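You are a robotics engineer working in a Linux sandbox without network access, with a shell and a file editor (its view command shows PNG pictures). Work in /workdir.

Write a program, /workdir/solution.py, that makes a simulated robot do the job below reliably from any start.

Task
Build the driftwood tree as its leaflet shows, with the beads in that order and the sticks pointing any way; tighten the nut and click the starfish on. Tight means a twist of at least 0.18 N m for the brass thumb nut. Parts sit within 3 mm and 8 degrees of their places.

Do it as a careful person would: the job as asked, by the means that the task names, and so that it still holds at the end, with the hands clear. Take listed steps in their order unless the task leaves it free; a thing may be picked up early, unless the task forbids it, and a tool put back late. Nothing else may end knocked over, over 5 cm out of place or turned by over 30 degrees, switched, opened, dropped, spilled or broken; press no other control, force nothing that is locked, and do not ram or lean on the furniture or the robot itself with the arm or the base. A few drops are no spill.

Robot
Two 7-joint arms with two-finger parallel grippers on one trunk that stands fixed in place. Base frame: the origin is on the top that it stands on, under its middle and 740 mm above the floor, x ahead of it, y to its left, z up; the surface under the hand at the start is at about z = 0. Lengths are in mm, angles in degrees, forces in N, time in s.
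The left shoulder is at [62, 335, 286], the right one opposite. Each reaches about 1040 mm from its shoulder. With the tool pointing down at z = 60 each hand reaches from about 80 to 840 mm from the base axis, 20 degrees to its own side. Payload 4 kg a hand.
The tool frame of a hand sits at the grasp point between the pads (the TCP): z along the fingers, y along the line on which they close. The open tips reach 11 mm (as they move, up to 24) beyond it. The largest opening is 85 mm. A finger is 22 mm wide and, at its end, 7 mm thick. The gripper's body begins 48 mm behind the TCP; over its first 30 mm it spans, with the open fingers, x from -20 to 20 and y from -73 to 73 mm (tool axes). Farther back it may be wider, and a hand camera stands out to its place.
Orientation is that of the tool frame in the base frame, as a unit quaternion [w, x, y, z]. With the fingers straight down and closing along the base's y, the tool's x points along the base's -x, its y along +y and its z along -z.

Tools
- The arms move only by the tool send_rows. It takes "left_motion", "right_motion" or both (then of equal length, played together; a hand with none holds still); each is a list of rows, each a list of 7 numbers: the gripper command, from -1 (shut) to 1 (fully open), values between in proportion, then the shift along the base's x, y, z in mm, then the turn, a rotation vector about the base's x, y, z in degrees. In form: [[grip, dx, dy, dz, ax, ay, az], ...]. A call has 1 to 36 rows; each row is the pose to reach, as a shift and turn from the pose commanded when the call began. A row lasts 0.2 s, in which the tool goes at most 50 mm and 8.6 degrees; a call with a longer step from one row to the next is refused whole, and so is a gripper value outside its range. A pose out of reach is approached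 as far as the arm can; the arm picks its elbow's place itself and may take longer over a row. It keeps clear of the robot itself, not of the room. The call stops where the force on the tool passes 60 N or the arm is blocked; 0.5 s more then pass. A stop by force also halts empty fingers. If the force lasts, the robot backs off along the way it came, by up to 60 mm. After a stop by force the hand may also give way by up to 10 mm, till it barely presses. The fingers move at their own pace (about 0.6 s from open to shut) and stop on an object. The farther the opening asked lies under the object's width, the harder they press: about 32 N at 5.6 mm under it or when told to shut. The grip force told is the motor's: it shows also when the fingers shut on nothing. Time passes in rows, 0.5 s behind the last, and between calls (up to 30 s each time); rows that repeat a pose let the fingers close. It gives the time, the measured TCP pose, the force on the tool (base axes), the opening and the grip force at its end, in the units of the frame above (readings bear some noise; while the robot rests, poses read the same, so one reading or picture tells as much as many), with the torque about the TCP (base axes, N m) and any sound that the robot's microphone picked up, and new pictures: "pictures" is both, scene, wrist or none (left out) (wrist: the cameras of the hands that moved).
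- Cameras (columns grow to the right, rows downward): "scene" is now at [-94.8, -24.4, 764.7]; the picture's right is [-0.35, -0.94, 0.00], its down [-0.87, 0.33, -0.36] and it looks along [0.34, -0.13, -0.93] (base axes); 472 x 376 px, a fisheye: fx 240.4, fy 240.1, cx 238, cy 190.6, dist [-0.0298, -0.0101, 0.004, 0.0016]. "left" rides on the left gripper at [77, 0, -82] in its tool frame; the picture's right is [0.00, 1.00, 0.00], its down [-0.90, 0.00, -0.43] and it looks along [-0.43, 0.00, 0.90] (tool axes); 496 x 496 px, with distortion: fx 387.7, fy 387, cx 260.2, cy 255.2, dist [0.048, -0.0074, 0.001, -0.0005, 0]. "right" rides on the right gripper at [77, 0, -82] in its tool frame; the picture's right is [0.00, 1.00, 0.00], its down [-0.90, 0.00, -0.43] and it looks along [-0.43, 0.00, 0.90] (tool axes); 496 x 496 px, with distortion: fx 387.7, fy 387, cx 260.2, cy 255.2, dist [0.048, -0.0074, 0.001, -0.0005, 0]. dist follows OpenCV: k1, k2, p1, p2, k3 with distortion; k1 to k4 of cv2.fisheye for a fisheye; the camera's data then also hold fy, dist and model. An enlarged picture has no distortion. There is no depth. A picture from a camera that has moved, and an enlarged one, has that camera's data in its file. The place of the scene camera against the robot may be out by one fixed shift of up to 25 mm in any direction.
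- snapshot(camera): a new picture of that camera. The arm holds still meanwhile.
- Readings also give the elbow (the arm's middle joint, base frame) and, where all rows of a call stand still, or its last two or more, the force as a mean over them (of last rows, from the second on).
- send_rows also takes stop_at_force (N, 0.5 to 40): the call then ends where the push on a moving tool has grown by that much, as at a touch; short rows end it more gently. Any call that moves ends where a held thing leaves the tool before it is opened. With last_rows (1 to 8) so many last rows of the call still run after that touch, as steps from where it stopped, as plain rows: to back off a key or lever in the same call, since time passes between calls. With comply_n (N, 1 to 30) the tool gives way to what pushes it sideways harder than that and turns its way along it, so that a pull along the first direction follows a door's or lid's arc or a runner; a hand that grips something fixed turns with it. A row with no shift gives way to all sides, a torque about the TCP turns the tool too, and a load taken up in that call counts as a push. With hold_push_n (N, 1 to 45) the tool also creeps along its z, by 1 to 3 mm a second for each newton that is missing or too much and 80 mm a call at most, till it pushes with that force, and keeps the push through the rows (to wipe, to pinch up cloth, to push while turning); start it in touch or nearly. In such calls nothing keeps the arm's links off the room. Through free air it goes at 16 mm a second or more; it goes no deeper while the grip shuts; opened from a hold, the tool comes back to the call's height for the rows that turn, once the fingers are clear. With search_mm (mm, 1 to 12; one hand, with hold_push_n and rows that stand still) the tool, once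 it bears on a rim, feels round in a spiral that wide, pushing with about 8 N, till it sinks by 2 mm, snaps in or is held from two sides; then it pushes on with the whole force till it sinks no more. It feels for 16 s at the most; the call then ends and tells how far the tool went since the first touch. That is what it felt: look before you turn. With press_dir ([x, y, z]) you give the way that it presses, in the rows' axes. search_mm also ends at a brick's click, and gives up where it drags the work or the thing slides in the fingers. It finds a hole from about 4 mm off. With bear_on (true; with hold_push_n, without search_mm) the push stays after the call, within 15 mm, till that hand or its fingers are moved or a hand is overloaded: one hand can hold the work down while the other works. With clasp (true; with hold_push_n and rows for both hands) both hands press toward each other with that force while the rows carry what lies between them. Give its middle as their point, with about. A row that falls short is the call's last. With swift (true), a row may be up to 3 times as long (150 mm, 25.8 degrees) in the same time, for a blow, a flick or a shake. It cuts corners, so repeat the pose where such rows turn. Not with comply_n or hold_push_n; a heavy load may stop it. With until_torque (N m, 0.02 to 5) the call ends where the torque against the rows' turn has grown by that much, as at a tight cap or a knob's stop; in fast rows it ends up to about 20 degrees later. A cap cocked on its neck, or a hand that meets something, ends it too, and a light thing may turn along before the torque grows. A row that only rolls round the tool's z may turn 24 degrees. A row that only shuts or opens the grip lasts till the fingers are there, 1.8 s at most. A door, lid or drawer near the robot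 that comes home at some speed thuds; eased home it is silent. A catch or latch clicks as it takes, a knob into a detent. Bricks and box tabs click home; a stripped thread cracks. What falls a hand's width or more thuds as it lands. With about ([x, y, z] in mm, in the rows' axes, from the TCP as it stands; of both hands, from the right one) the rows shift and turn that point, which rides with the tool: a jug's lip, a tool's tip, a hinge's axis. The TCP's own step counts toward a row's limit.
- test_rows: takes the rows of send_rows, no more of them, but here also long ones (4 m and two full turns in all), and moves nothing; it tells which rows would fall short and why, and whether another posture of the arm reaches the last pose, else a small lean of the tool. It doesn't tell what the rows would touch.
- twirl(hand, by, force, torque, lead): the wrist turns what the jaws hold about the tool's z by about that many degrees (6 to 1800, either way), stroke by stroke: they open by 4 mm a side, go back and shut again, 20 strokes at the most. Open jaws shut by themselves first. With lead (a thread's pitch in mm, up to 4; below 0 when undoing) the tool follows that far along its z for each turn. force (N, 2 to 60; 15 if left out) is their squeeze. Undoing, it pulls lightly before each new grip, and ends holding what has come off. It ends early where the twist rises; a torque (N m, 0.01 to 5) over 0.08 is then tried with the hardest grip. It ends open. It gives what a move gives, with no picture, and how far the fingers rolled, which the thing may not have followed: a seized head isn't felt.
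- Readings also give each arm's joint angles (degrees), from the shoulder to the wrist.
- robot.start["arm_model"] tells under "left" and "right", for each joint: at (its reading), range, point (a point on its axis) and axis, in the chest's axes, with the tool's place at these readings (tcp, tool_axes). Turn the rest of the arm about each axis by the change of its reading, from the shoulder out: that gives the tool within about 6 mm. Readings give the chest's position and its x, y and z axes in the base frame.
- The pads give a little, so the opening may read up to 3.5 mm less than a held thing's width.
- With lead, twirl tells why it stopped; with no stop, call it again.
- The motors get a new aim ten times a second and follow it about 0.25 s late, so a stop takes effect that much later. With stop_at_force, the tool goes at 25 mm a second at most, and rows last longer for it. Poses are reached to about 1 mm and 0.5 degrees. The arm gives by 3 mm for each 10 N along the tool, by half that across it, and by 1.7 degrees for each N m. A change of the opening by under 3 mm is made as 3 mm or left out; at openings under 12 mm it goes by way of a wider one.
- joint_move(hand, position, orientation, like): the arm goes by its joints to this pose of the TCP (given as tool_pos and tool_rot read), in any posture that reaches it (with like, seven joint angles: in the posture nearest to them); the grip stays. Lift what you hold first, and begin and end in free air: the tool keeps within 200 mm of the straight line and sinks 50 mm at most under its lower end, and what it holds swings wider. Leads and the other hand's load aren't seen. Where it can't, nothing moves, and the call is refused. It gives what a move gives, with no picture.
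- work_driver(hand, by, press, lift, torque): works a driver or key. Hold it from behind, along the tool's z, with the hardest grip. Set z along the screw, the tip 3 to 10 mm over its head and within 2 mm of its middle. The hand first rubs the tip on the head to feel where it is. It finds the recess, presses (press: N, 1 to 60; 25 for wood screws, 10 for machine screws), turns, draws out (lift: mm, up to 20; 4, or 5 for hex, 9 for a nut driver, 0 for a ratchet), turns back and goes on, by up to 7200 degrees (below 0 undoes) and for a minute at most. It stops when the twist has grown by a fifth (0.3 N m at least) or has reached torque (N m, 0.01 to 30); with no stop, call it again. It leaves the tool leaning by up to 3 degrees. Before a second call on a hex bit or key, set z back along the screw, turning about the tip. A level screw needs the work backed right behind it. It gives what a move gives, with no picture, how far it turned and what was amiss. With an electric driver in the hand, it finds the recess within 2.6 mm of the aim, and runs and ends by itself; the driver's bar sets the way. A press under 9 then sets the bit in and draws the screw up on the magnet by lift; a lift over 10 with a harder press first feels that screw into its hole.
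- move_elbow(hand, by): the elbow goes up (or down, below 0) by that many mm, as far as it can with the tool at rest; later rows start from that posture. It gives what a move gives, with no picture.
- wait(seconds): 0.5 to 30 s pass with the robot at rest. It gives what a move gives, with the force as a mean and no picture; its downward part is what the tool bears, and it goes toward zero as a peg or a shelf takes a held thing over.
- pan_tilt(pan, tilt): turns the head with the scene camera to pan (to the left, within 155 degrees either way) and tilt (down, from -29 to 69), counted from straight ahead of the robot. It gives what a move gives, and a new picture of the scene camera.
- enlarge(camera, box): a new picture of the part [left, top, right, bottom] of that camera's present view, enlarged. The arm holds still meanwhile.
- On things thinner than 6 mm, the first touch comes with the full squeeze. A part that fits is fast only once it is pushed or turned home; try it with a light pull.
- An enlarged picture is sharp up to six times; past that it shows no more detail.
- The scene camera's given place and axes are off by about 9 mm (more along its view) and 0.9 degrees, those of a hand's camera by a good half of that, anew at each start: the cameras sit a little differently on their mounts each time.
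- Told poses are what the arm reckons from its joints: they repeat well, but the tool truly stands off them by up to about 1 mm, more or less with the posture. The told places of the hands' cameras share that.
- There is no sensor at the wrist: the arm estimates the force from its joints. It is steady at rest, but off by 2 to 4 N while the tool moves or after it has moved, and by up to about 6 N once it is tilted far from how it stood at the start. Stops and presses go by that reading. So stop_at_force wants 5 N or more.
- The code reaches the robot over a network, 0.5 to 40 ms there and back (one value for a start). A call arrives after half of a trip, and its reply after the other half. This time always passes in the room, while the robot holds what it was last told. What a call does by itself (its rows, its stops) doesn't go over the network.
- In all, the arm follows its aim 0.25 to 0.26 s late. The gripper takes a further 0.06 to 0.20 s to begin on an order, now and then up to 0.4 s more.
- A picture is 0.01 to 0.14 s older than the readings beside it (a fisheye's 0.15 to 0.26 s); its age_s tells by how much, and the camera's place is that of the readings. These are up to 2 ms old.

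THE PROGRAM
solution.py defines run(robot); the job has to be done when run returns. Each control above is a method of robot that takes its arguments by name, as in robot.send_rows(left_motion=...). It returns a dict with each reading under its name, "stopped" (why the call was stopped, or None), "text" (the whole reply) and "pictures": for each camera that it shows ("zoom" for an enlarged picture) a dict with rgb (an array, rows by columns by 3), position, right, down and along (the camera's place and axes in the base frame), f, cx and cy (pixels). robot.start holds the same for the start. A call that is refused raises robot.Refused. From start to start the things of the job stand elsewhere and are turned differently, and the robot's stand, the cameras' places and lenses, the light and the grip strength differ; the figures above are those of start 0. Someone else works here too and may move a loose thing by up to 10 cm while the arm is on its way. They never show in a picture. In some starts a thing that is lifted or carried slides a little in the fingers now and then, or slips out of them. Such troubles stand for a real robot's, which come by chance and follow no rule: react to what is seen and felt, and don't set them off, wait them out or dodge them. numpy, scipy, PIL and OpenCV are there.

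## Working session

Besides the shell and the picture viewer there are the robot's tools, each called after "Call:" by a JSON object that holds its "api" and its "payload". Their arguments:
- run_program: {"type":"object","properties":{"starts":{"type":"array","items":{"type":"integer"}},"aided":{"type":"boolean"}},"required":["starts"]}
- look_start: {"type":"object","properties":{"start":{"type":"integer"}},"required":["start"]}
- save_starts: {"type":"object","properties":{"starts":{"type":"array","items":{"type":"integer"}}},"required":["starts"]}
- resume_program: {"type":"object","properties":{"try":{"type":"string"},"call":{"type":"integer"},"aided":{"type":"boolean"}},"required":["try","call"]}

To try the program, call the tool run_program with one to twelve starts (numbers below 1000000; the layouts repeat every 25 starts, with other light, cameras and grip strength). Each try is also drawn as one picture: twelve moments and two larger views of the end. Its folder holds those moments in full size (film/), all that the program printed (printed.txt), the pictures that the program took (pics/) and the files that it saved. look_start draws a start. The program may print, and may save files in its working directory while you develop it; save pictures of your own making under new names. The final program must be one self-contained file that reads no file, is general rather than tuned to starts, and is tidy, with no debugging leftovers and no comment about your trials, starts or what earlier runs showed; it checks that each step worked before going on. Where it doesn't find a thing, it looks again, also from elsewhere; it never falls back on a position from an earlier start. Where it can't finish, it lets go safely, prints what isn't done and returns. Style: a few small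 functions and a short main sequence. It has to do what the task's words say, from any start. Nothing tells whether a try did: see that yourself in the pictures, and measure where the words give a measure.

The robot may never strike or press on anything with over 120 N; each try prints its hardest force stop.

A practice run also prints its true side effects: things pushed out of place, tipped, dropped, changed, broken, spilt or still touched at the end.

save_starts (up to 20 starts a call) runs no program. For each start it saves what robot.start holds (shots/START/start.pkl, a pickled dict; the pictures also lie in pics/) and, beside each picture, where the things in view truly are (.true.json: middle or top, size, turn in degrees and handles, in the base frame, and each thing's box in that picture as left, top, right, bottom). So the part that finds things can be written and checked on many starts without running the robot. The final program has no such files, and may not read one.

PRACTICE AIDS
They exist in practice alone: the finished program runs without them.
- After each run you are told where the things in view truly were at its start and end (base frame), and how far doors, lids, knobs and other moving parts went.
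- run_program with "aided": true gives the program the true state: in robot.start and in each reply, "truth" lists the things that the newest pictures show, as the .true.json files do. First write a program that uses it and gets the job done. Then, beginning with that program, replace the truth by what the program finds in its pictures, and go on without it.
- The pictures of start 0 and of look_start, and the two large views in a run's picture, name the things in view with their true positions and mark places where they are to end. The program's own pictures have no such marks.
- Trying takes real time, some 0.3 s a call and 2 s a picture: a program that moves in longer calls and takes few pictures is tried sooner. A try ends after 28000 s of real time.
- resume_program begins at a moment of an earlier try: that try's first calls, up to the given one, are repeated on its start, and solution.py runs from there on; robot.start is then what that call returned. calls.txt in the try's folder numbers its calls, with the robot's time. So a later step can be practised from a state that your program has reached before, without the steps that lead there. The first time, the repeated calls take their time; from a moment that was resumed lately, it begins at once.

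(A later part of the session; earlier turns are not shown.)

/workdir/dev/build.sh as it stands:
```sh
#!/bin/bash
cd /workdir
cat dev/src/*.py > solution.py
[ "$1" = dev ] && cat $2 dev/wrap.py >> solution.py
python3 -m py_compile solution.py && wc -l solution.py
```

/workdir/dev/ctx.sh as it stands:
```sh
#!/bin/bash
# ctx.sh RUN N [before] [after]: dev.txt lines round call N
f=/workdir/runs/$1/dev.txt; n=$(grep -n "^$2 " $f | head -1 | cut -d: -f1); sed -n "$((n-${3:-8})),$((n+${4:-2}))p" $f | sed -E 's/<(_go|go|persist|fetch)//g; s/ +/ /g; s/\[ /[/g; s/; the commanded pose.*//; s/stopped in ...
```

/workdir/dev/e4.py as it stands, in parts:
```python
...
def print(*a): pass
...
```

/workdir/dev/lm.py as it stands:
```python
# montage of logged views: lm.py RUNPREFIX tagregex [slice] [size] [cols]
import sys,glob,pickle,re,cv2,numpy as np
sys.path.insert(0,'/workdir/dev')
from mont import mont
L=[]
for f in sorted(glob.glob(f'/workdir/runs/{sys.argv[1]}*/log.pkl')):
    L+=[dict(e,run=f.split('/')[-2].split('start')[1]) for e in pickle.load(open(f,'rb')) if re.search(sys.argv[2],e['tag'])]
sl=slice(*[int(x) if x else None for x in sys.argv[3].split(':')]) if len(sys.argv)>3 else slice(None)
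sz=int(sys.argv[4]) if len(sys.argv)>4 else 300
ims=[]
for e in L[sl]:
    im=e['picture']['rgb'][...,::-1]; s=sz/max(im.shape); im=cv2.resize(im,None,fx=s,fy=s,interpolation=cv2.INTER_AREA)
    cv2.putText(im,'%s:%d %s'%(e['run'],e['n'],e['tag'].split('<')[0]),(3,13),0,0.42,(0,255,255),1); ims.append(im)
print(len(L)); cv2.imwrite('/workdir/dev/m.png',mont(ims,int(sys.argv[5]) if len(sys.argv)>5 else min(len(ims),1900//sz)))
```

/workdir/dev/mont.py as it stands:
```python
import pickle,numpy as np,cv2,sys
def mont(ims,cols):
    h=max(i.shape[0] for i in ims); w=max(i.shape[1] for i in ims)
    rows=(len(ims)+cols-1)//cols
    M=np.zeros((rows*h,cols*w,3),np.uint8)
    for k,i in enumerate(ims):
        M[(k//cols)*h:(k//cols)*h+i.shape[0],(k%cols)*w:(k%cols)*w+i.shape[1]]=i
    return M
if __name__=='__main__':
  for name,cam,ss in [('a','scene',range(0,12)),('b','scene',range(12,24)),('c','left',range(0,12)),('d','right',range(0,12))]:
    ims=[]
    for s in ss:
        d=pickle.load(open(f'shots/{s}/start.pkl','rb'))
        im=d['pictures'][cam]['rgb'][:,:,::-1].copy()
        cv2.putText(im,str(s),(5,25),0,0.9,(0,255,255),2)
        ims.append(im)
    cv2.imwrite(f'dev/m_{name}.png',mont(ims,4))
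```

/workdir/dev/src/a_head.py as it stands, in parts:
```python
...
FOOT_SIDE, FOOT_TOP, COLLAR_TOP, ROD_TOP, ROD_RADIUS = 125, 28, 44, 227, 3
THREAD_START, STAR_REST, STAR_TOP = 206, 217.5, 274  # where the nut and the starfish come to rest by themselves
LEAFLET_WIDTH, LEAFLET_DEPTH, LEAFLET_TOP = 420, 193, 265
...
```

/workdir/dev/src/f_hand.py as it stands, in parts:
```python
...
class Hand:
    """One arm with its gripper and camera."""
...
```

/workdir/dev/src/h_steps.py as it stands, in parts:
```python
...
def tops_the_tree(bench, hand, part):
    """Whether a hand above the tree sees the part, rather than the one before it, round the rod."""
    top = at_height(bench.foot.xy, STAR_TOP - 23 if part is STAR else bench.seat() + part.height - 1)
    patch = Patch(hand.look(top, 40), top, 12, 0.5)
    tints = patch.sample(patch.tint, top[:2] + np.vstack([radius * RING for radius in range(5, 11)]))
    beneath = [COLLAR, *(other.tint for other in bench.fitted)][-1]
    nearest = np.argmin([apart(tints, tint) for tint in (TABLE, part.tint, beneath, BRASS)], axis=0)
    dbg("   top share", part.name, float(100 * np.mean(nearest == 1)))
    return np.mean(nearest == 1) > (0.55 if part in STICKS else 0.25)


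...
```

```bash
cd /workdir && cut -c1-250 runs/030_start0/dev.txt; cd dev; python3 lm.py 030_start0 '^' 
```

```text
1 r move<start_on_rod t 999.4 [318.2 -68.3 274.2] w 33.3 F [-0.8 -0.5 -3.8] q [-21  35 -53 100 -19  72 -67] 
2 r move<start_on_rod t 1000.1 [318.3 -67.7 258.7] w 33.3 F [-0.6  0.5  0. ] q [-20  36 -52 101 -18  70 -66] 
3 r lower<start_on_rod t 1001.1 [318.2 -68.2 247.1] w 33.3 F [-0.6 -0.1  0.3] q [-20  38 -52 102 -17  68 -66] 
4 r set_opening<let_go t 1002.2 [318.2 -68.2 246.9] w 63.7 F [-0.6 -0.1  0.5] q [-20  38 -52 102 -17  68 -66] 
5 r move t 1003.1 [336.4 -85.8 271.2] w 63.7 F [-1.4  1.3 -2.3] q [-22  37 -52  97 -17  75 -66] 
6 r move<rise t 1004.3 [335.5 -85.6 361.2] w 63.7 F [ 0.6 -0.5 -0.7] q [-24  30 -55  88 -20  87 -72] 
   top share starfish 97.2
   stance right cost 0.1 head 330.0 tilt 0 [307.4 -57.2 297.7] [ 49   8   0  88   0  84 -79]
8 r hop<swing<go<_go<come_over t 1008.2 [307.2 -56.4 359.6] w 63.7 F [ 0.2 -1.7 -2.8] q [ 45   8  -3  88   0  84 -78] 
9 r set_opening<come_over<click_on t 1009.5 [307.8 -57.2 360. ] w 0.0 F [-1.8 -0.9 -2.7] q [ 45   8  -3  88   0  84 -78] 
10 r move<click_on t 1010.4 [307.7 -57.9 309.4] w 0.0 F [-1.2  0.2 -0.3] q [ 45   9  -3  96   1  75 -78] 
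11 r lower<click_on t 1012.0 [308.2 -56.8 301.4] w 0.0 F [-1.7 -0.9 -0.8] q [ 45   9  -4  98   1  73 -78] heard: snap | stopped in row 2 (right hand): the force on the tool changed by as much as was asked; the commanded pose now lies on the row's lin
12 r lower<click_on t 1013.2 [307.4 -56.7 301.1] w 0.0 F [-1.2 -3.1  2.8] q [ 45   9  -4  98   1  73 -78] stopped in row 1 (right hand): the force on the tool changed by as much as was asked; the commanded pose now lies on the row's line, as far alon
13 r move<rise<click_on t 1014.1 [306.9 -57.3 359.4] w 0.0 F [-1.8  0.3 -2.9] q [ 44   7  -4  89   0  83 -78] 
   stance right cost 0.1 head 330.0 tilt 0 [307.4 -57.2 274. ] [ 49   8   0  88   0  84 -79]
14 r hop<swing<go<_go<come_over t 1015.0 [307.  -57.2 360.1] w 0.0 F [-2.6  0.1 -2.9] q [ 44   8  -4  89   0  84 -78] 
15 r set_opening<come_over t 1016.3 [307.  -57.2 360.1] w 85.1 F [-2.6  0.2 -2.9] q [ 44   8  -4  89   0  84 -78] 
   top share starfish 93.1
2
```

View /workdir/dev/m.png

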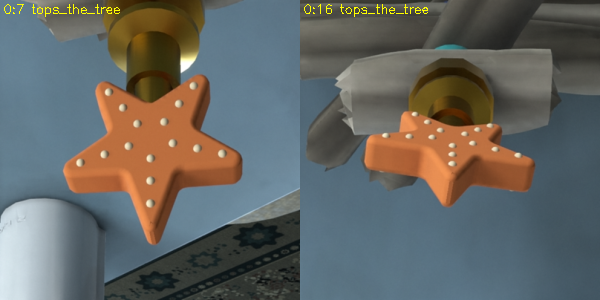

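```bash
cd /workdir && sed -i 's/= 206, 217.5, 274 /= 206, 217.5, 278 /' dev/src/a_head.py && sed -i 's/STAR_TOP - 23 if/STAR_TOP - 27 if/' dev/src/h_steps.py
dev/build.sh dev
```

```text
1098 solution.py
```

Call:
{"api": "run_program", "payload": {"starts": [230,239,235,226,242,229]}}

```text
start 230: the program ran to its end; ended at 982 s after 488 calls; force stops 0; side effects: none; picture: runs/031_start230/film.png
truly, at the start (base frame, mm): stone foot middle [343.0, -53.0, 114.0], turned 85.0 degrees; longest driftwood stick middle [394.0, 290.0, 8.0], turned -87.0 degrees; green sea glass bead middle [477.0, -117.0, 6.0], turned -69.0 degrees; long driftwood stick middle [208.0, 74.0, 8.0], turned -98.0 degrees; longish driftwood stick middle [250.0, 261.0, 8.0], turned 162.0 degrees; white sea glass bead middle [596.0, -268.0, 6.0], turned -60.0 degrees; shortish driftwood stick middle [185.0, -203.0, 8.0], turned 152.0 degrees; brown sea glass bead middle [330.0, -216.0, 6.0], turned 16.0 degrees; short driftwood stick middle [321.0, 130.0, 8.0], turned -173.0 degrees; teal sea glass bead middle [421.0, 69.0, 6.0], turned -156.0 degrees; shortest driftwood stick middle [204.0, 418.0, 8.0], turned 88.0 degrees; brass thumb nut middle [363.0, -165.0, 6.0], turned -172.0 degrees; starfish topper middle [484.0, 286.0, 8.0], turned 42.0 degrees; driftwood tree leaflet middle [630.0, -5.0, 133.0], turned -93.0 degrees
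truly, at the end (base frame, mm): stone foot middle [343.0, -54.0, 114.0], turned 85.0 degrees; longest driftwood stick middle [344.0, -53.0, 52.0], turned -165.0 degrees; long driftwood stick middle [344.0, -54.0, 80.0], turned -165.0 degrees; longish driftwood stick middle [342.0, -54.0, 108.0], turned 150.0 degrees; shortish driftwood stick middle [342.0, -55.0, 136.0], turned 166.0 degrees; short driftwood stick middle [343.0, -53.0, 164.0], turned 150.0 degrees; shortest driftwood stick middle [345.0, -53.0, 192.0], turned 44.0 degrees; brass thumb nut middle [343.0, -54.0, 205.0], turned -178.0 degrees; starfish topper middle [343.0, -54.0, 247.0], turned -146.0 degrees; palm trunk middle [260.0, 545.0, 37.0], turned -90.0 degrees; palm trunk middle [260.0, 485.0, 37.0], turned -90.0 degrees; palm crown middle [350.0, 519.0, 15.0], turned -90.0 degrees
159 joint_move was refused: it found no way there; nothing moved

start 239: the program ran to its end; ended at 960 s after 484 calls; force stops 0; side effects: none; picture: runs/031_start239/film.png
truly, at the start (base frame, mm): stone foot middle [296.0, 4.0, 114.0], turned 105.0 degrees; longest driftwood stick middle [419.0, 255.0, 8.0], turned 90.0 degrees; green sea glass bead middle [430.0, 74.0, 6.0], turned -146.0 degrees; long driftwood stick middle [49.0, -126.0, 8.0], turned -174.0 degrees; longish driftwood stick middle [199.0, 252.0, 8.0], turned 94.0 degrees; shortish driftwood stick middle [484.0, -321.0, 8.0], turned 131.0 degrees; brown sea glass bead middle [372.0, -311.0, 6.0], turned -126.0 degrees; short driftwood stick middle [307.0, 157.0, 8.0], turned -89.0 degrees; shortest driftwood stick middle [333.0, 341.0, 8.0], turned -71.0 degrees; starfish topper middle [126.0, -17.0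, 8.0], turned 95.0 degrees; driftwood tree leaflet middle [580.0, -13.0, 133.0], turned -93.0 degrees
truly, at the end (base frame, mm): stone foot middle [295.0, 4.0, 114.0], turned 105.0 degrees; longest driftwood stick middle [296.0, 5.0, 52.0], turned 136.0 degrees; long driftwood stick middle [295.0, 5.0, 80.0], turned 135.0 degrees; longish driftwood stick middle [296.0, 5.0, 108.0], turned 29.0 degrees; shortish driftwood stick middle [296.0, 6.0, 136.0], turned -30.0 degrees; short driftwood stick middle [294.0, 4.0, 164.0], turned -135.0 degrees; shortest driftwood stick middle [297.0, 4.0, 192.0], turned -46.0 degrees; brass thumb nut middle [295.0, 4.0, 205.0], turned 138.0 degrees; starfish topper middle [295.0, 4.0, 247.0], turned -26.0 degrees; cottage roof middle [330.0, 585.0, 22.0], turned -90.0 degrees
209 the left arm did not get through (out of reach)

start 235: the program ran to its end; ended at 1128 s after 560 calls; force stops 0; side effects: none; picture: runs/031_start235/film.png
truly, at the start (base frame, mm): stone foot middle [319.0, -389.0, 114.0], turned -87.0 degrees; longest driftwood stick middle [475.0, -87.0, 8.0], turned 54.0 degrees; green sea glass bead middle [347.0, -601.0, 6.0], turned 132.0 degrees; long driftwood stick middle [143.0, -633.0, 8.0], turned -154.0 degrees; blue sea glass bead middle [460.0, -415.0, 6.0], turned 23.0 degrees; longish driftwood stick middle [256.0, -179.0, 8.0], turned -86.0 degrees; white sea glass bead middle [386.0, -496.0, 6.0], turned -26.0 degrees; brown sea glass bead middle [357.0, -667.0, 6.0], turned 106.0 degrees; short driftwood stick middle [313.0, -151.0, 8.0], turned -84.0 degrees; teal sea glass bead middle [304.0, -519.0, 6.0], turned -13.0 degrees; shortest driftwood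 stick middle [313.0, -22.0, 8.0], turned 141.0 degrees; brass thumb nut middle [436.0, -335.0, 6.0], turned 60.0 degrees; starfish topper middle [422.0, -248.0, 8.0], turned 86.0 degrees; driftwood tree leaflet middle [598.0, -437.0, 133.0], turned -92.0 degrees; palm crown middle [445.0, 119.0, 15.0], turned -90.0 degrees; palm crown middle [350.0, 119.0, 15.0], turned -90.0 degrees
truly, at the end (base frame, mm): stone foot middle [319.0, -389.0, 114.0], turned -87.0 degrees; longest driftwood stick middle [319.0, -388.0, 52.0], turned 60.0 degrees; long driftwood stick middle [319.0, -388.0, 80.0], turned -120.0 degrees; longish driftwood stick middle [318.0, -389.0, 108.0], turned -120.0 degrees; shortish driftwood stick middle [319.0, -389.0, 136.0], turned 120.0 degrees; short driftwood stick middle [318.0, -390.0, 164.0], turned -90.0 degrees; shortest driftwood stick middle [318.0, -387.0, 192.0], turned 91.0 degrees; brass thumb nut middle [319.0, -389.0, 205.0], turned -6.0 degrees; starfish topper middle [425.0, -214.0, 8.0], turned -139.0 degrees
403 the starfish does not click
434 the starfish does not click
465 the starfish does not click
496 the starfish does not click
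527 the starfish does not click
558 the starfish does not click
Stopped: the starfish does not click. Not on the tree:

start 226: the program ran to its end; ended at 1817 s after 869 calls; force stops 0; side effects: none; picture: runs/031_start226/film.png
truly, at the start (base frame, mm): stone foot middle [173.0, 51.0, 114.0], turned 7.0 degrees; longest driftwood stick middle [430.0, 183.0, 8.0], turned -99.0 degrees; green sea glass bead middle [397.0, -61.0, 6.0], turned 170.0 degrees; long driftwood stick middle [260.0, -205.0, 8.0], turned -88.0 degrees; longish driftwood stick middle [350.0, 162.0, 8.0], turned -85.0 degrees; white sea glass bead middle [527.0, -355.0, 6.0], turned 51.0 degrees; shortish driftwood stick middle [390.0, -180.0, 8.0], turned -175.0 degrees; brown sea glass bead middle [146.0, -230.0, 6.0], turned -18.0 degrees; short driftwood stick middle [166.0, 237.0, 8.0], turned 86.0 degrees; teal sea glass bead middle [91.0, -53.0, 6.0], turned -92.0 degrees; shortest driftwood stick middle [318.0, 374.0, 8.0], turned 60.0 degrees; brass thumb nut middle [289.0, -27.0, 6.0], turned -41.0 degrees; starfish topper middle [385.0, 11.0, 8.0], turned 120.0 degrees; driftwood tree leaflet middle [607.0, -30.0, 133.0], turned -95.0 degrees
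truly, at the end (base frame, mm): stone foot middle [173.0, 51.0, 114.0], turned 7.0 degrees; longest driftwood stick middle [172.0, 51.0, 52.0], turned -164.0 degrees; long driftwood stick middle [173.0, 50.0, 80.0], turned -180.0 degrees; longish driftwood stick middle [174.0, 51.0, 108.0], turned 0.0 degrees; shortish driftwood stick middle [173.0, 51.0, 136.0], turned -14.0 degrees; short driftwood stick middle [171.0, 51.0, 164.0], turned 165.0 degrees; shortest driftwood stick middle [174.0, 52.0, 192.0], turned 30.0 degrees; brass thumb nut middle [173.0, 51.0, 205.0], turned -58.0 degrees; starfish topper middle [173.0, 51.0, 247.0], turned -56.0 degrees; palm trunk middle [260.0, 545.0, 37.0], turned -90.0 degrees; palm trunk middle [260.0, 485.0, 37.0], turned -90.0 degrees; palm crown middle [350.0, 519.0, 15.0], turned -90.0 degrees
231 it slipped out of the fingers
316 it slipped out of the fingers
388 it is not where it was
461 it is not where it was
591 it slipped out of the fingers
685 it is not in sight

start 242: the program ran to its end; ended at 1836 s after 949 calls; force stops 0; side effects: none; picture: runs/031_start242/film.png
truly, at the start (base frame, mm): stone foot middle [398.0, -440.0, 114.0], turned 30.0 degrees; longest driftwood stick middle [378.0, -191.0, 8.0], turned 92.0 degrees; green sea glass bead middle [479.0, -245.0, 6.0], turned -21.0 degrees; long driftwood stick middle [191.0, -590.0, 8.0], turned -139.0 degrees; blue sea glass bead middle [353.0, -699.0, 6.0], turned 99.0 degrees; longish driftwood stick middle [147.0, -105.0, 8.0], turned -103.0 degrees; white sea glass bead middle [301.0, -759.0, 6.0], turned -123.0 degrees; shortish driftwood stick middle [203.0, -395.0, 8.0], turned 66.0 degrees; brown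 sea glass bead middle [148.0, -714.0, 6.0], turned 52.0 degrees; short driftwood stick middle [461.0, -141.0, 8.0], turned -87.0 degrees; teal sea glass bead middle [484.0, -639.0, 6.0], turned 42.0 degrees; shortest driftwood stick middle [162.0, -251.0, 8.0], turned -32.0 degrees; brass thumb nut middle [297.0, -247.0, 6.0], turned 3.0 degrees; starfish topper middle [380.0, -622.0, 8.0], turned -145.0 degrees; palm crown middle [445.0, 119.0, 15.0], turned -90.0 degrees; palm crown middle [350.0, 119.0, 15.0], turned -90.0 degrees
truly, at the end (base frame, mm): stone foot middle [398.0, -440.0, 114.0], turned 30.0 degrees; longest driftwood stick middle [398.0, -440.0, 52.0], turned -134.0 degrees; long driftwood stick middle [399.0, -440.0, 80.0], turned -119.0 degrees; longish driftwood stick middle [399.0, -439.0, 108.0], turned 60.0 degrees; shortish driftwood stick middle [398.0, -440.0, 136.0], turned 92.0 degrees; short driftwood stick middle [398.0, -442.0, 164.0], turned -104.0 degrees; shortest driftwood stick middle [398.0, -442.0, 192.0], turned -121.0 degrees; brass thumb nut middle [398.0, -440.0, 205.0], turned -49.0 degrees; starfish topper middle [476.0, -599.0, 8.0], turned -179.0 degrees
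49 it is not where it was
227 it is not where it was
384 the rod's tip is not where it was
534 its hole is not in sight between the fingers
627 its hole is not in sight between the fingers
829 it is not seen on the tree
852 no arm finds a free way there
876 no arm finds a free way there
900 no arm finds a free way there
924 no arm finds a free way there
948 no arm finds a free way there
Stopped: no arm finds a free way there. Not on the tree: starfish

start 229: the program ran to its end; ended at 957 s after 488 calls; force stops 0; side effects: none; picture: runs/031_start229/film.png
truly, at the start (base frame, mm): stone foot middle [345.0, -49.0, 114.0], turned -99.0 degrees; longest driftwood stick middle [438.0, 344.0, 8.0], turned 98.0 degrees; green sea glass bead middle [471.0, -136.0, 6.0], turned -92.0 degrees; long driftwood stick middle [214.0, -206.0, 8.0], turned 88.0 degrees; blue sea glass bead middle [446.0, -212.0, 6.0], turned -137.0 degrees; longish driftwood stick middle [236.0, 201.0, 8.0], turned 108.0 degrees; white sea glass bead middle [225.0, -31.0, 6.0], turned 131.0 degrees; shortish driftwood stick middle [335.0, -209.0, 8.0], turned -30.0 degrees; brown sea glass bead middle [484.0, -260.0, 6.0], turned 92.0 degrees; short driftwood stick middle [331.0, 242.0, 8.0], turned -119.0 degrees; teal sea glass bead middle [418.0, 86.0, 6.0], turned 148.0 degrees; shortest driftwood stick middle [323.0, 377.0, 8.0], turned -161.0 degrees; brass thumb nut middle [489.0, 145.0, 6.0], turned -5.0 degrees; starfish topper middle [341.0, 110.0, 8.0], turned 158.0 degrees; driftwood tree leaflet middle [631.0, 10.0, 133.0], turned -90.0 degrees; palm crown middle [445.0, 519.0, 15.0], turned -90.0 degrees
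truly, at the end (base frame, mm): stone foot middle [345.0, -49.0, 114.0], turned -99.0 degrees; longest driftwood stick middle [345.0, -49.0, 52.0], turned -135.0 degrees; green sea glass bead middle [346.0, -48.0, 66.0], turned -44.0 degrees; long driftwood stick middle [345.0, -48.0, 80.0], turned -44.0 degrees; blue sea glass bead middle [345.0, -48.0, 94.0], turned -133.0 degrees; longish driftwood stick middle [345.0, -47.0, 108.0], turned 120.0 degrees; shortish driftwood stick middle [346.0, -48.0, 136.0], turned -45.0 degrees; short driftwood stick middle [344.0, -50.0, 164.0], turned -135.0 degrees; shortest driftwood stick middle [344.0, -50.0, 192.0], turned -121.0 degrees; brass thumb nut middle [345.0, -49.0, 205.0], turned -72.0 degrees; starfish topper middle [345.0, -49.0, 247.0], turned -29.0 degrees; palm trunk middle [260.0, 545.0, 37.0], turned -90.0 degrees; palm trunk middle [260.0, 485.0, 37.0], turned -90.0 degrees
```

```bash
cd /workdir; dev/ctx.sh 031_start235 403 28 0 | cut -c1-260; echo; dev/ctx.sh 031_start242 829 14 0| cut -c1-260
```

```text
376 l set_opening<pick<thread [450.9 -150.3 69.4] w 48.7 F [0. 2.8 0.5] q [25 55 -6 92 -71 46 134] 
377 l move<pick<thread [450.7 -150.1 54.8] w 48.7 F [-0.4 4.9 0.6] q [25 57 -7 92 -72 46 136] 
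378 l lower<pick<thread [450.4 -150.1 24.9] w 48.7 F [0.4 3.3 0.5] q [24 60 -8 91 -73 44 140] 
379 l set_opening<pick<thread [450.2 -150.1 23.9] w 32.8 F [0.7 2.9 0.1] q [24 60 -8 91 -73 44 140] 
380 l move<rise<pick<thread [449.8 -149.4 360.3] w 32.8 F [-0.3 3. -0.3] q [30 31 2 76 -54 69 95] 
 stance left cost 0.4 head 120.0 tilt -47 [310.6 -374.3 237.8] [52 38 -46 71 62 46 128]
381 l hop<swing<locate_rod [382. -162.6 370.2] w 32.8 F [-0.1 2.2 -1.2] q [33 24 -17 74 -20 63 105] 
382 l hop<swing<locate_rod [367.1 -210.9 385.4] w 32.8 F [0.6 2.4 0.4] q [40 24 -29 72 12 57 115] 
383 l hop<swing<locate_rod [344.5 -311.9 374. ] w 32.8 F [1.4 1.3 -1.7] q [48 33 -40 71 45 50 124] 
384 l hop<swing<locate_rod [310.4 -374.1 360.5] w 32.8 F [1. 0.9 0.1] q [52 38 -44 70 61 45 129] 
385 l move<locate_rod<thread [325.3 -400.6 299. ] w 32.8 F [0.5 2.2 -0.7] q [54 44 -40 70 66 40 125] 
387 l move<start_on_rod<thread [305.2 -377.6 273.3] w 32.8 F [1.9 0.9 -1.1] q [56 41 -36 80 72 35 114] 
388 l move<start_on_rod<thread [304.8 -377.7 258.6] w 32.8 F [2.2 1.1 -0.5] q [56 42 -34 81 74 33 111] 
389 l lower<start_on_rod<thread [305. -378.2 252.7] w 32.8 F [1.1 1.7 5.7] q [57 42 -32 82 76 32 108] 
390 l start_on_rod<thread [299.6 -378.9 241. ] w 32.8 F [1.2 1.4 -1. ] q [58 43 -32 82 76 32 108] the left tool went since the first touch: [-5.6, -0.8, -12.0] | R1 it sa
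391 l set_opening<let_go<thread [299.6 -378.9 240.8] w 63.2 F [1.2 1.8 -1.2] q [58 43 -32 82 76 32 108] 
392 l move<thread [286.6 -357.2 264.3] w 63.2 F [1. 0.2 -0.8] q [57 38 -34 86 74 32 108] 
393 l move<rise<thread [287.3 -357.2 359.1] w 63.2 F [1.9 1.1 -0.2] q [53 35 -43 76 60 44 125] 
 top share starfish 94.4
 stance right cost 0.1 head 15.0 tilt 0 [312.5 -391.5 301.7] [-13 -8 0 104 0 84 28]
395 l hop<swing<park [330.2 559.9 460.2] w 63.2 F [0.3 -1.5 0.6] q [-49 -10 2 93 -12 76 32] 
396 r hop<swing<come_over [312.7 -391.5 359.5] w 49.1 F [2.8 -0.6 2. ] q [-12 -7 2 104 0 84 29] 
397 r set_opening<come_over<click_on [312.5 -391.4 360. ] w 0.0 F [2.2 -0.6 1.9] q [-12 -7 2 103 0 84 29] 
398 r move<click_on [311.7 -391.2 314. ] w 0.0 F [3.6 1.1 1.6] q [-12 -6 2 111 0 75 29] 
399 r lower<click_on [313.5 -392. 301.1] w 0.0 F [2.9 1.7 2.5] q [-12 -5 2 113 0 72 29] R2 TOUCH
400 r lower<click_on [314.2 -391.9 300.6] w 0.0 F [2.5 -0.3 3.1] q [-12 -6 2 113 0 72 29] R1 TOUCH
401 r lower<click_on [314.4 -391.8 299.8] w 0.0 F [3. -0.3 2.2] q [-12 -6 2 113 0 72 29] R1 TOUCH
402 r lower<click_on [316. -391.2 298. ] w 0.0 F [2.2 -0.1 1. ] q [-12 -6 2 114 0 71 29] R1 TOUCH
403 r lower<click_on [311.8 -391.9 281.5] w 0.0 F [2.3 1.4 -0.9] q [-12 -6 2 117 0 68 29] heard: thud
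sed: invalid option -- '1'
Usage: sed [OPTION]... {script-only-if-no-other-script} [input-file]...

  -n, --quiet, --silent
                 suppress automatic printing of pattern space
      --debug
                 annotate program execution
  -e script, --expression=script
                 add the script to the commands to be executed
  -f script-file, --file=script-file
                 add the contents of script-file to the commands to be executed
  --follow-symlinks
                 follow symlinks when processing in place
  -i[SUFFIX], --in-place[=SUFFIX]
                 edit files in place (makes backup if SUFFIX supplied)
  -l N, --line-length=N
                 specify the desired line-wrap length for the 'l' command
  --posix
                 disable all GNU extensions.
  -E, -r, --regexp-extended
                 use extended regular expressions in the script
                 (for portability use POSIX -E).
  -s, --separate
                 consider files as separate rather than as a single,
                 continuous long stream.
      --sandbox
                 operate in sandbox mode (disable e/r/w commands).
  -u, --unbuffered
                 load minimal amounts of data from the input files and flush
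                 the output buffers more often
  -z, --null-data
                 separate lines by NUL characters
      --help     display this help and exit
      --version  output version information and exit

If no -e, --expression, -f, or --file option is given, then the first
non-option argument is taken as the sed script to interpret.  All
remaining arguments are names of input files; if no input files are
specified, then the standard input is read.

GNU sed home page: <https://www.gnu.org/software/sed/>.
General help using GNU software: <https://www.gnu.org/gethelp/>.
```

View /workdir/runs/031_start235/film.png

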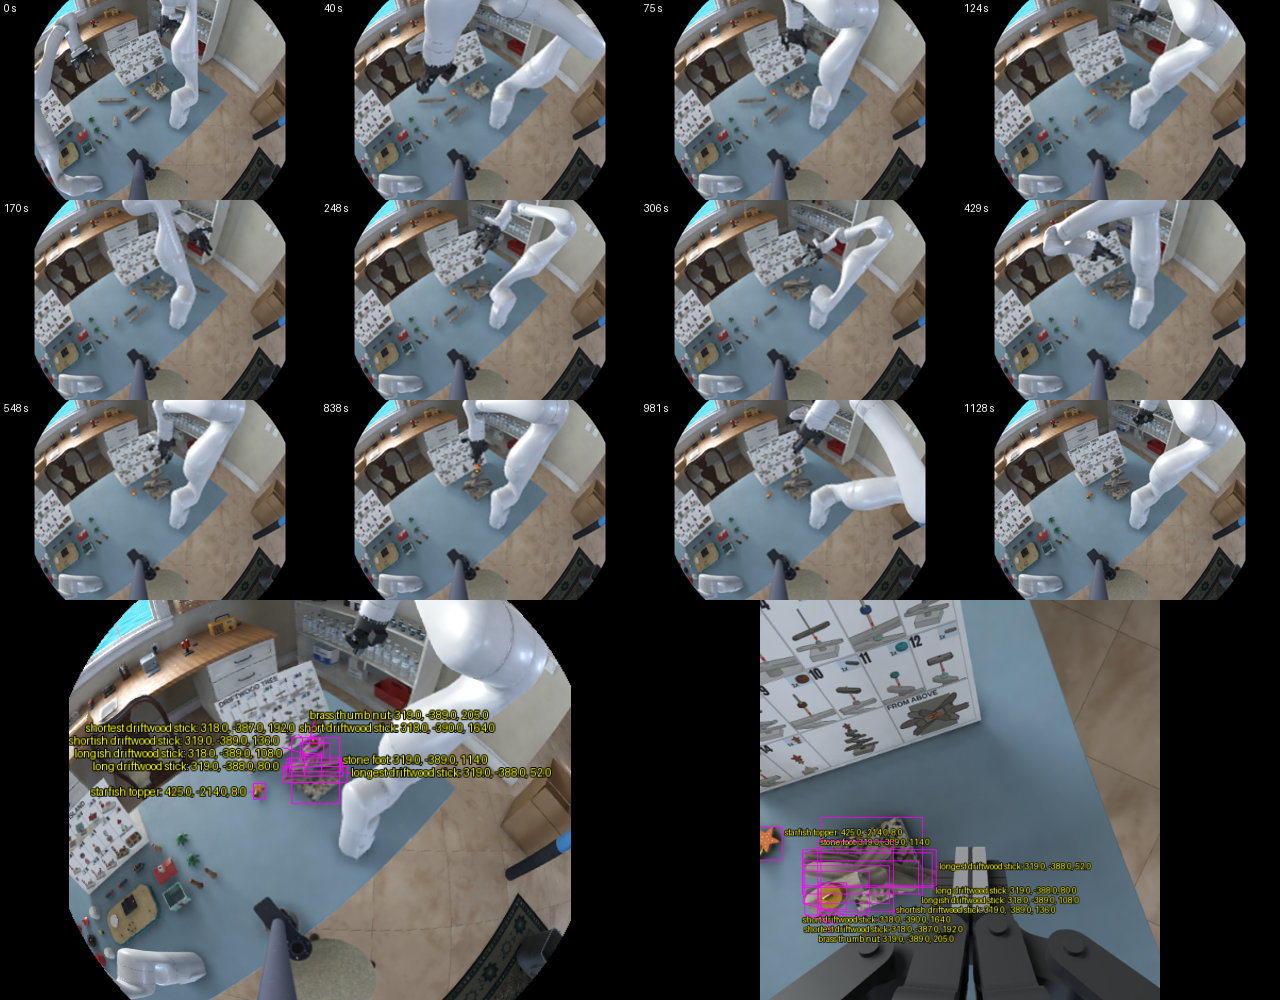

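```bash
cd /workdir && cat dev/ctx.sh; cat dev/lm.py; grep -n "SETBACK" runs/031_start242/dev.txt; cd dev; python3 - <<'P'
import pickle,cv2,numpy as np
L=pickle.load(open('../runs/031_start235/log.pkl','rb'))
ims=[cv2.resize(e['picture']['rgb'],(400,400)) for e in L if e['n'] in (375,386,394)]
print([(e['n'],e['tag'],e['mount'].round(1)) for e in L if 370<e['n']<400])
cv2.imwrite('m.png',np.hstack(ims)[...,::-1])
P
```

```text
#!/bin/bash
# ctx.sh RUN N [before] [after]: dev.txt lines round call N
f=/workdir/runs/$1/dev.txt; n=$(grep -n "^$2 " $f | head -1 | cut -d: -f1); sed -n "$((n-${3:-8})),$((n+${4:-2}))p" $f | sed -E 's/<(_go|go|persist|fetch)//g; s/ +/ /g; s/\[ /[/g; s/; the commanded pose.*//; s/stopped in row ([0-9]+) \([a-z]+ hand\): /R\1 /; s/the force on the tool changed by as much as was asked/TOUCH/; s/ t [0-9.]+//' | cut -c1-${W:-170}
# montage of logged views: lm.py RUNPREFIX tagregex [slice] [size] [cols]
import sys,glob,pickle,re,cv2,numpy as np
sys.path.insert(0,'/workdir/dev')
from mont import mont
L=[]
for f in sorted(glob.glob(f'/workdir/runs/{sys.argv[1]}*/log.pkl')):
    L+=[dict(e,run=f.split('/')[-2].split('start')[1]) for e in pickle.load(open(f,'rb')) if re.search(sys.argv[2],e['tag'])]
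sl=slice(*[int(x) if x else None for x in sys.argv[3].split(':')]) if len(sys.argv)>3 else slice(None)
sz=int(sys.argv[4]) if len(sys.argv)>4 else 300
ims=[]
for e in L[sl]:
    im=e['picture']['rgb'][...,::-1]; s=sz/max(im.shape); im=cv2.resize(im,None,fx=s,fy=s,interpolation=cv2.INTER_AREA)
    cv2.putText(im,'%s:%d %s'%(e['run'],e['n'],e['tag'].split('<')[0]),(3,13),0,0.42,(0,255,255),1); ims.append(im)
print(len(L)); cv2.imwrite('/workdir/dev/m.png',mont(ims,int(sys.argv[5]) if len(sys.argv)>5 else min(len(ims),1900//sz)))
46:   SETBACK it is not where it was
221:   SETBACK it is not where it was
375:   SETBACK the rod's tip is not where it was
524:   SETBACK its hole is not in sight between the fingers
617:   SETBACK its hole is not in sight between the fingers
817:   SETBACK it is not seen on the tree
842:   SETBACK no arm finds a free way there
868:   SETBACK no arm finds a free way there
894:   SETBACK no arm finds a free way there
920:   SETBACK no arm finds a free way there
946:   SETBACK no arm finds a free way there
[(373, 'sight_part<pick<fetch<thread<persist', array([0., 0., 0., 0., 0., 0.])), (375, 'sight_part<pick<fetch<thread<persist', array([0., 0., 0., 0., 0., 0.])), (386, 'sight_rod<locate_rod<thread<persist', array([0., 0., 0., 0., 0., 0.])), (394, 'tops_the_tree<thread<persist', array([0., 0., 0., 0., 0., 0.]))]
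```

View /workdir/dev/m.png

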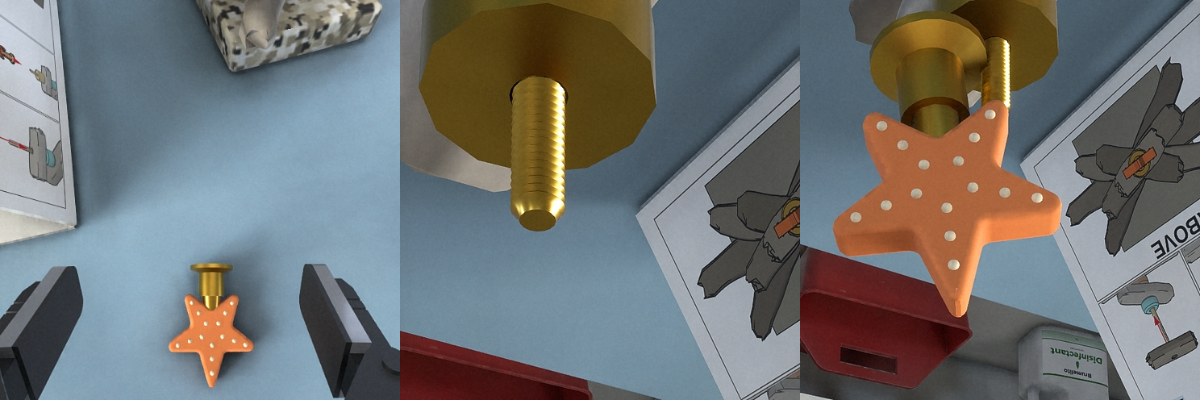

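```bash
cd /workdir && W=200 dev/ctx.sh 031_start242 828 14 4; grep -h "hole off" runs/031_start242/dev.txt | awk '{printf "%s,%s ",$3,$4}'; echo; cd dev; python3 - <<'P'
import pickle,cv2,numpy as np
L=pickle.load(open('../runs/031_start242/log.pkl','rb'))
E=[e for e in L if e['n'] in (49,227,384,534,627,829) or 815<e['n']<829]
print([(e['n'],e['hand'],e['tag'][:12],e['load'] and e['load'][0],e['mount'].round(1)) for e in E])
ims=[cv2.resize(e['picture']['rgb'],(400,400)) for e in E]+[np.zeros((400,400,3),np.uint8)]*4
cv2.imwrite('m.png',np.vstack([np.hstack(ims[:4]),np.hstack(ims[4:8])])[...,::-1])
P
```

```text
814 l move<pick<thread [442.3 -129.7 54.3] w 49.0 F [-3.3 -0.7 0.4] q [14 63 -24 80 -38 51 122] 
815 l lower<pick<thread [442. -129.5 23.9] w 49.0 F [-3.3 0.1 0. ] q [14 67 -24 79 -38 49 124] 
816 l set_opening<pick<thread [442.1 -129.1 24.2] w 33.1 F [-3.3 0.3 -0.5] q [14 67 -24 79 -38 49 124] 
817 l move<rise<pick<thread [442. -129.1 360.1] w 33.1 F [-2. -2.7 -2.6] q [16 40 -23 63 -36 79 94] 
 stance left cost 0.4 head 120.0 tilt -47 [390.3 -429.3 237.8] [56 48 -38 49 49 48 148]
818 l hop<swing<locate_rod [427.5 -199.2 407.6] w 33.1 F [-2.5 2.8 -1.7] q [28 33 -32 57 -5 69 114] 
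819 l hop<swing<locate_rod [426.9 -309.6 420. ] w 33.1 F [-2.7 0.8 -1.2] q [43 37 -35 52 23 57 134] 
820 l hop<swing<locate_rod [389.7 -429.5 359.9] w 33.1 F [-1.8 1.2 -0.7] q [55 48 -37 49 49 47 148] 
821 l move<locate_rod<thread [405. -455.5 300.1] w 33.1 F [-2.9 0.2 -1.4] q [57 54 -35 48 51 42 147] 
823 l move<start_on_rod<thread [389.9 -429.1 274.7] w 33.1 F [-2.7 -1.2 -2.2] q [56 50 -31 60 54 35 138] 
824 l move<start_on_rod<thread [389.2 -430.3 259.2] w 33.1 F [-3.3 0.1 -1.5] q [56 50 -30 61 55 33 136] 
825 l lower<start_on_rod<thread [389.3 -429.7 246.4] w 33.1 F [-1.5 0.6 -0.2] q [56 51 -29 63 56 31 135] 
826 l set_opening<let_go<thread [389.3 -429.7 246.4] w 63.1 F [-1.5 0.6 0.3] q [56 51 -29 63 56 31 135] heard: thud
827 l move<thread [377.3 -407.8 269.8] w 63.5 F [-2.4 -0.2 -1.5] q [55 46 -29 68 56 31 133] 
828 l move<rise<thread [376.6 -408.2 360.1] w 63.1 F [-2. 0.3 -3.1] q [54 44 -36 56 49 44 145] 
 top share starfish 0.0
 SETBACK it is not seen on the tree
830 l set_opening<let_go<recover [376.6 -408.4 360. ] w 79.0 F [-1.3 1.4 -1.3] q [54 44 -36 57 49 44 145] 
831 r set_opening<let_go<recover [330. -559.7 460.1] w 65.4 F [-3.6 2.8 1.6] q [-8 -14 31 94 -2 75 20] 
1.1,0.1 0.3,-2.0 0.4,-0.2 1.8,0.1 0.1,0.3 0.8,0.1 1.3,-0.9 2.4,-1.3 0.4,-0.7 0.8,0.2 -0.6,0.2 -0.7,0.1 
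[(49, 'left', 'sight_part<p', None, array([0., 0., 0., 0., 0., 0.])), (227, 'left', 'sight_part<p', None, array([0., 0., 0., 0., 0., 0.])), (384, 'right', 'sight_rod<lo', 'brown bead', array([ -0.4,   0.2, -12.5,   0.1,   0.5,   0.1])), (534, 'left', 'find_hole<th', 'short stick', array([0., 0., 0., 0., 0., 0.])), (627, 'left', 'find_hole<th', 'short stick', array([0., 0., 0., 0., 0., 0.])), (822, 'left', 'sight_rod<lo', 'starfish', array([0., 0., 0., 0., 0., 0.])), (829, 'left', 'tops_the_tre', None, array([0., 0., 0., 0., 0., 0.]))]
```

View /workdir/dev/m.png

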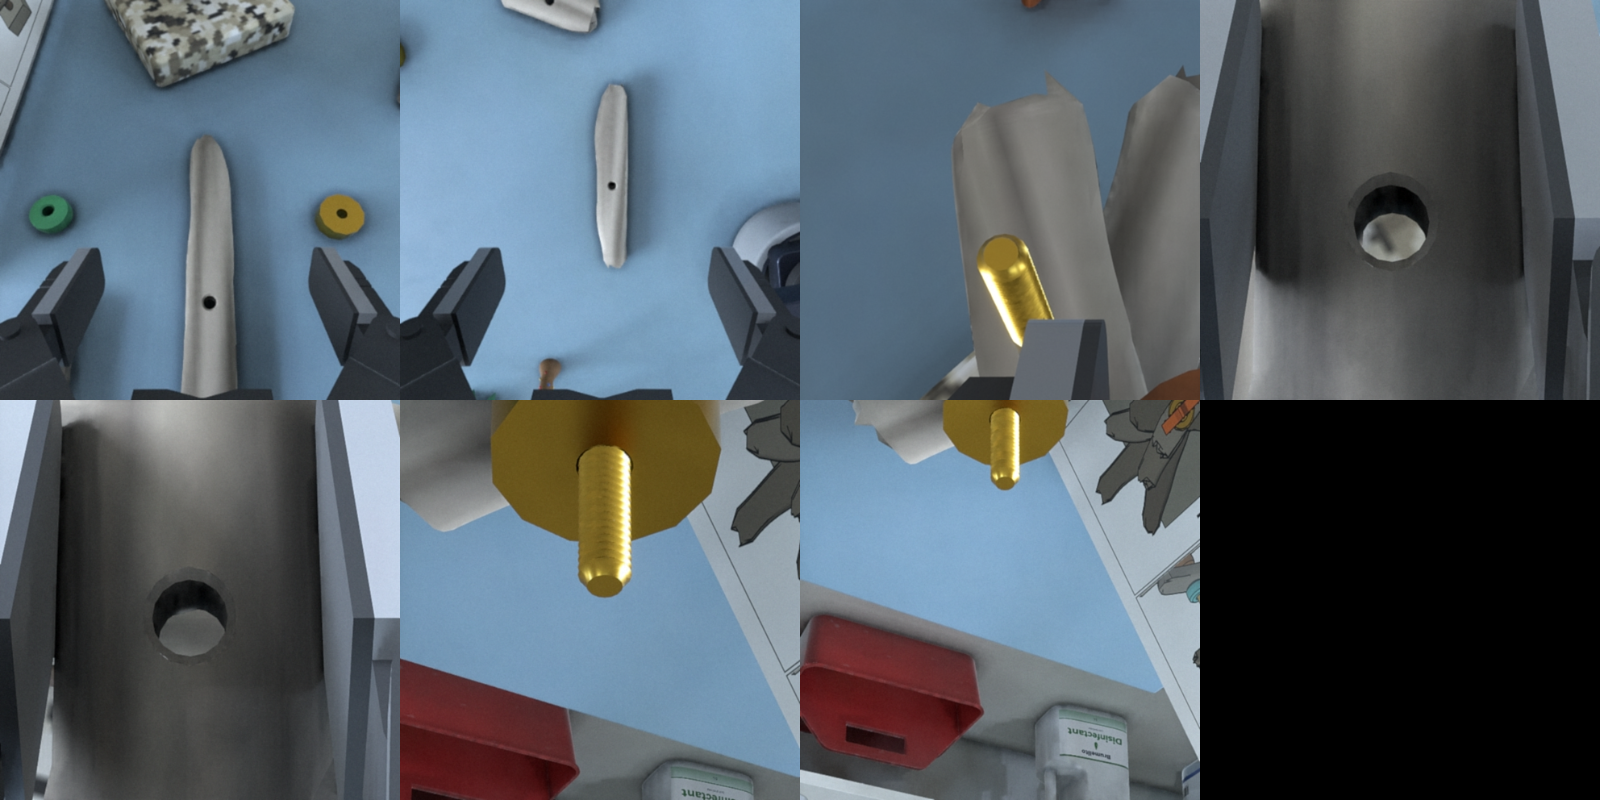

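```bash
cd /workdir && W=330 dev/ctx.sh 031_start239 209 4 0; W=200 dev/ctx.sh 031_start230 159 6 0;  for n in 231 316 387 460 591; do W=150 dev/ctx.sh 031_start226 $n 2 0; echo; done; cd dev; cat > show.py <<'P'
# show.py RUN n n n ... : logged views by call number
import pickle,cv2,sys,numpy as np
from mont import mont
ims=[]
for a in sys.argv[1:]:
    if '_' in a: L={e['n']:e for e in pickle.load(open(f'/workdir/runs/{a}/log.pkl','rb'))}; continue
    e=L[int(a)]; im=cv2.resize(e['picture']['rgb'][...,::-1],(420,420),interpolation=cv2.INTER_AREA); cv2.putText(im,'%s %s %s'%(a,e['hand'],e['tag'].split('<')[0]),(3,13),0,0.45,(0,255,255),1); ims.append(im)
cv2.imwrite('/workdir/dev/m.png',mont(ims,min(4,len(ims))))
P
python3 show.py 031_start226 388 461
```

```text
 top share longish stick 100.0
 stance left cost 1.4 head 195.0 tilt 50 [90. -236. 24.9] [53 40 -21 62 -36 86 99]
207 l hop<swing<pick [90.2 -235.7 359.5] w 55.9 F [0.5 0.8 -0.4] q [52 40 -24 62 -35 86 99] 
208 l set_opening<pick<thread [90.2 -235.7 359.5] w 85.3 F [0.5 0.9 -0.3] q [52 40 -24 62 -35 86 99] 
209 l move<pick<thread [89.7 -235.8 337.7] w 85.3 F [0.8 1.5 0.1] q [51 41 -24 65 -35 83 101] left hand out of reach, approached as far as the arm can: row 1 (row 1: the arm would meet the other arm; short by 3.0 mm and 0.0 degrees)
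155 l set_opening<let_go<thread [331.9 -56.3 99.3] w 56.1 F [0. 2.5 1.6] q [69 49 -23 106 72 73 -154] 
156 l move<thread [312.8 -61.4 114. ] w 56.1 F [0.9 2.2 -3. ] q [71 48 -24 105 70 75 -154] 
157 l move<rise<thread [313.5 -60.8 361.2] w 56.1 F [-1. 2.5 -2.6] q [67 25 -29 88 57 93 -120] 
 top share long stick 100.0
 stance left cost 2.6 head 30.0 tilt 50 [140. -86.4 24.9] [-46 -60 -90 66 -11 102 -84]
 SETBACK joint_move was refused: it found no way there; nothing moved
159 hop<swing<pick REFUSED
230 l set_opening<pick<thread [377.5 -180. 24.9] w 26.5 F [2. -0.9 2.6] q [72 62 -15 89 81 63 -143] 
 SETBACK it slipped out of the fingers
231 l move<rise<pick<thread [377.6 -179.6 296.8] w 0.0 F [3. -2.7 0.7] q [68 37 -22 80 65 78 -111] heard: thud | R10 the held thing left the tool

315 l hop<swing<locate_rod [327.4 -127.5 331.6] w 23.1 F [0.4 -1.6 1.2] q [17 35 -67 77 27 72 12] 
 SETBACK it slipped out of the fingers
316 l hop<swing<locate_rod [327.3 -127.5 331.6] w 0.0 F [2.2 -0.5 0.2] q [17 35 -67 77 27 72 12] stopped (left hand): the held thing left the tool

385 r hop<swing<pick [319.9 -115.1 359.5] w 85.3 F [1.5 1.4 1.4] q [-47 27 -69 102 -25 77 106] 
386 r set_opening<pick<thread [320.3 -115.4 359.5] w 85.3 F [1.6 1.3 1.5] q [-47 27 -68 102 -25 77 106] 
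387 r move<pick<thread [320.5 -114.8 174.4] w 85.3 F [2.7 1.7 3.5] q [-36 46 -56 117 -15 49 116] 

458 r hop<swing<pick [319. -114.4 360.1] w 85.3 F [2.7 0. 2.2] q [-47 28 -70 101 -24 77 105] 
459 r set_opening<pick<thread [319.5 -114.8 360.1] w 85.3 F [2.6 -0.2 1.9] q [-47 28 -70 101 -24 77 105] 
460 r move<pick<thread [319.3 -114.8 174.6] w 85.3 F [2.3 1.6 2.8] q [-36 47 -57 117 -14 49 115] 

590 r set_opening<pick<thread [165.7 232.9 26.7] w 26.8 F [2.5 0.7 0.5] q [52 55 -44 98 66 36 -47] 
 SETBACK it slipped out of the fingers
591 r move<rise<pick<thread [166. 232.8 221.2] w 0.0 F [2.1 0.5 1. ] q [45 42 -60 86 45 59 -29] R8 the held thing left the tool
```

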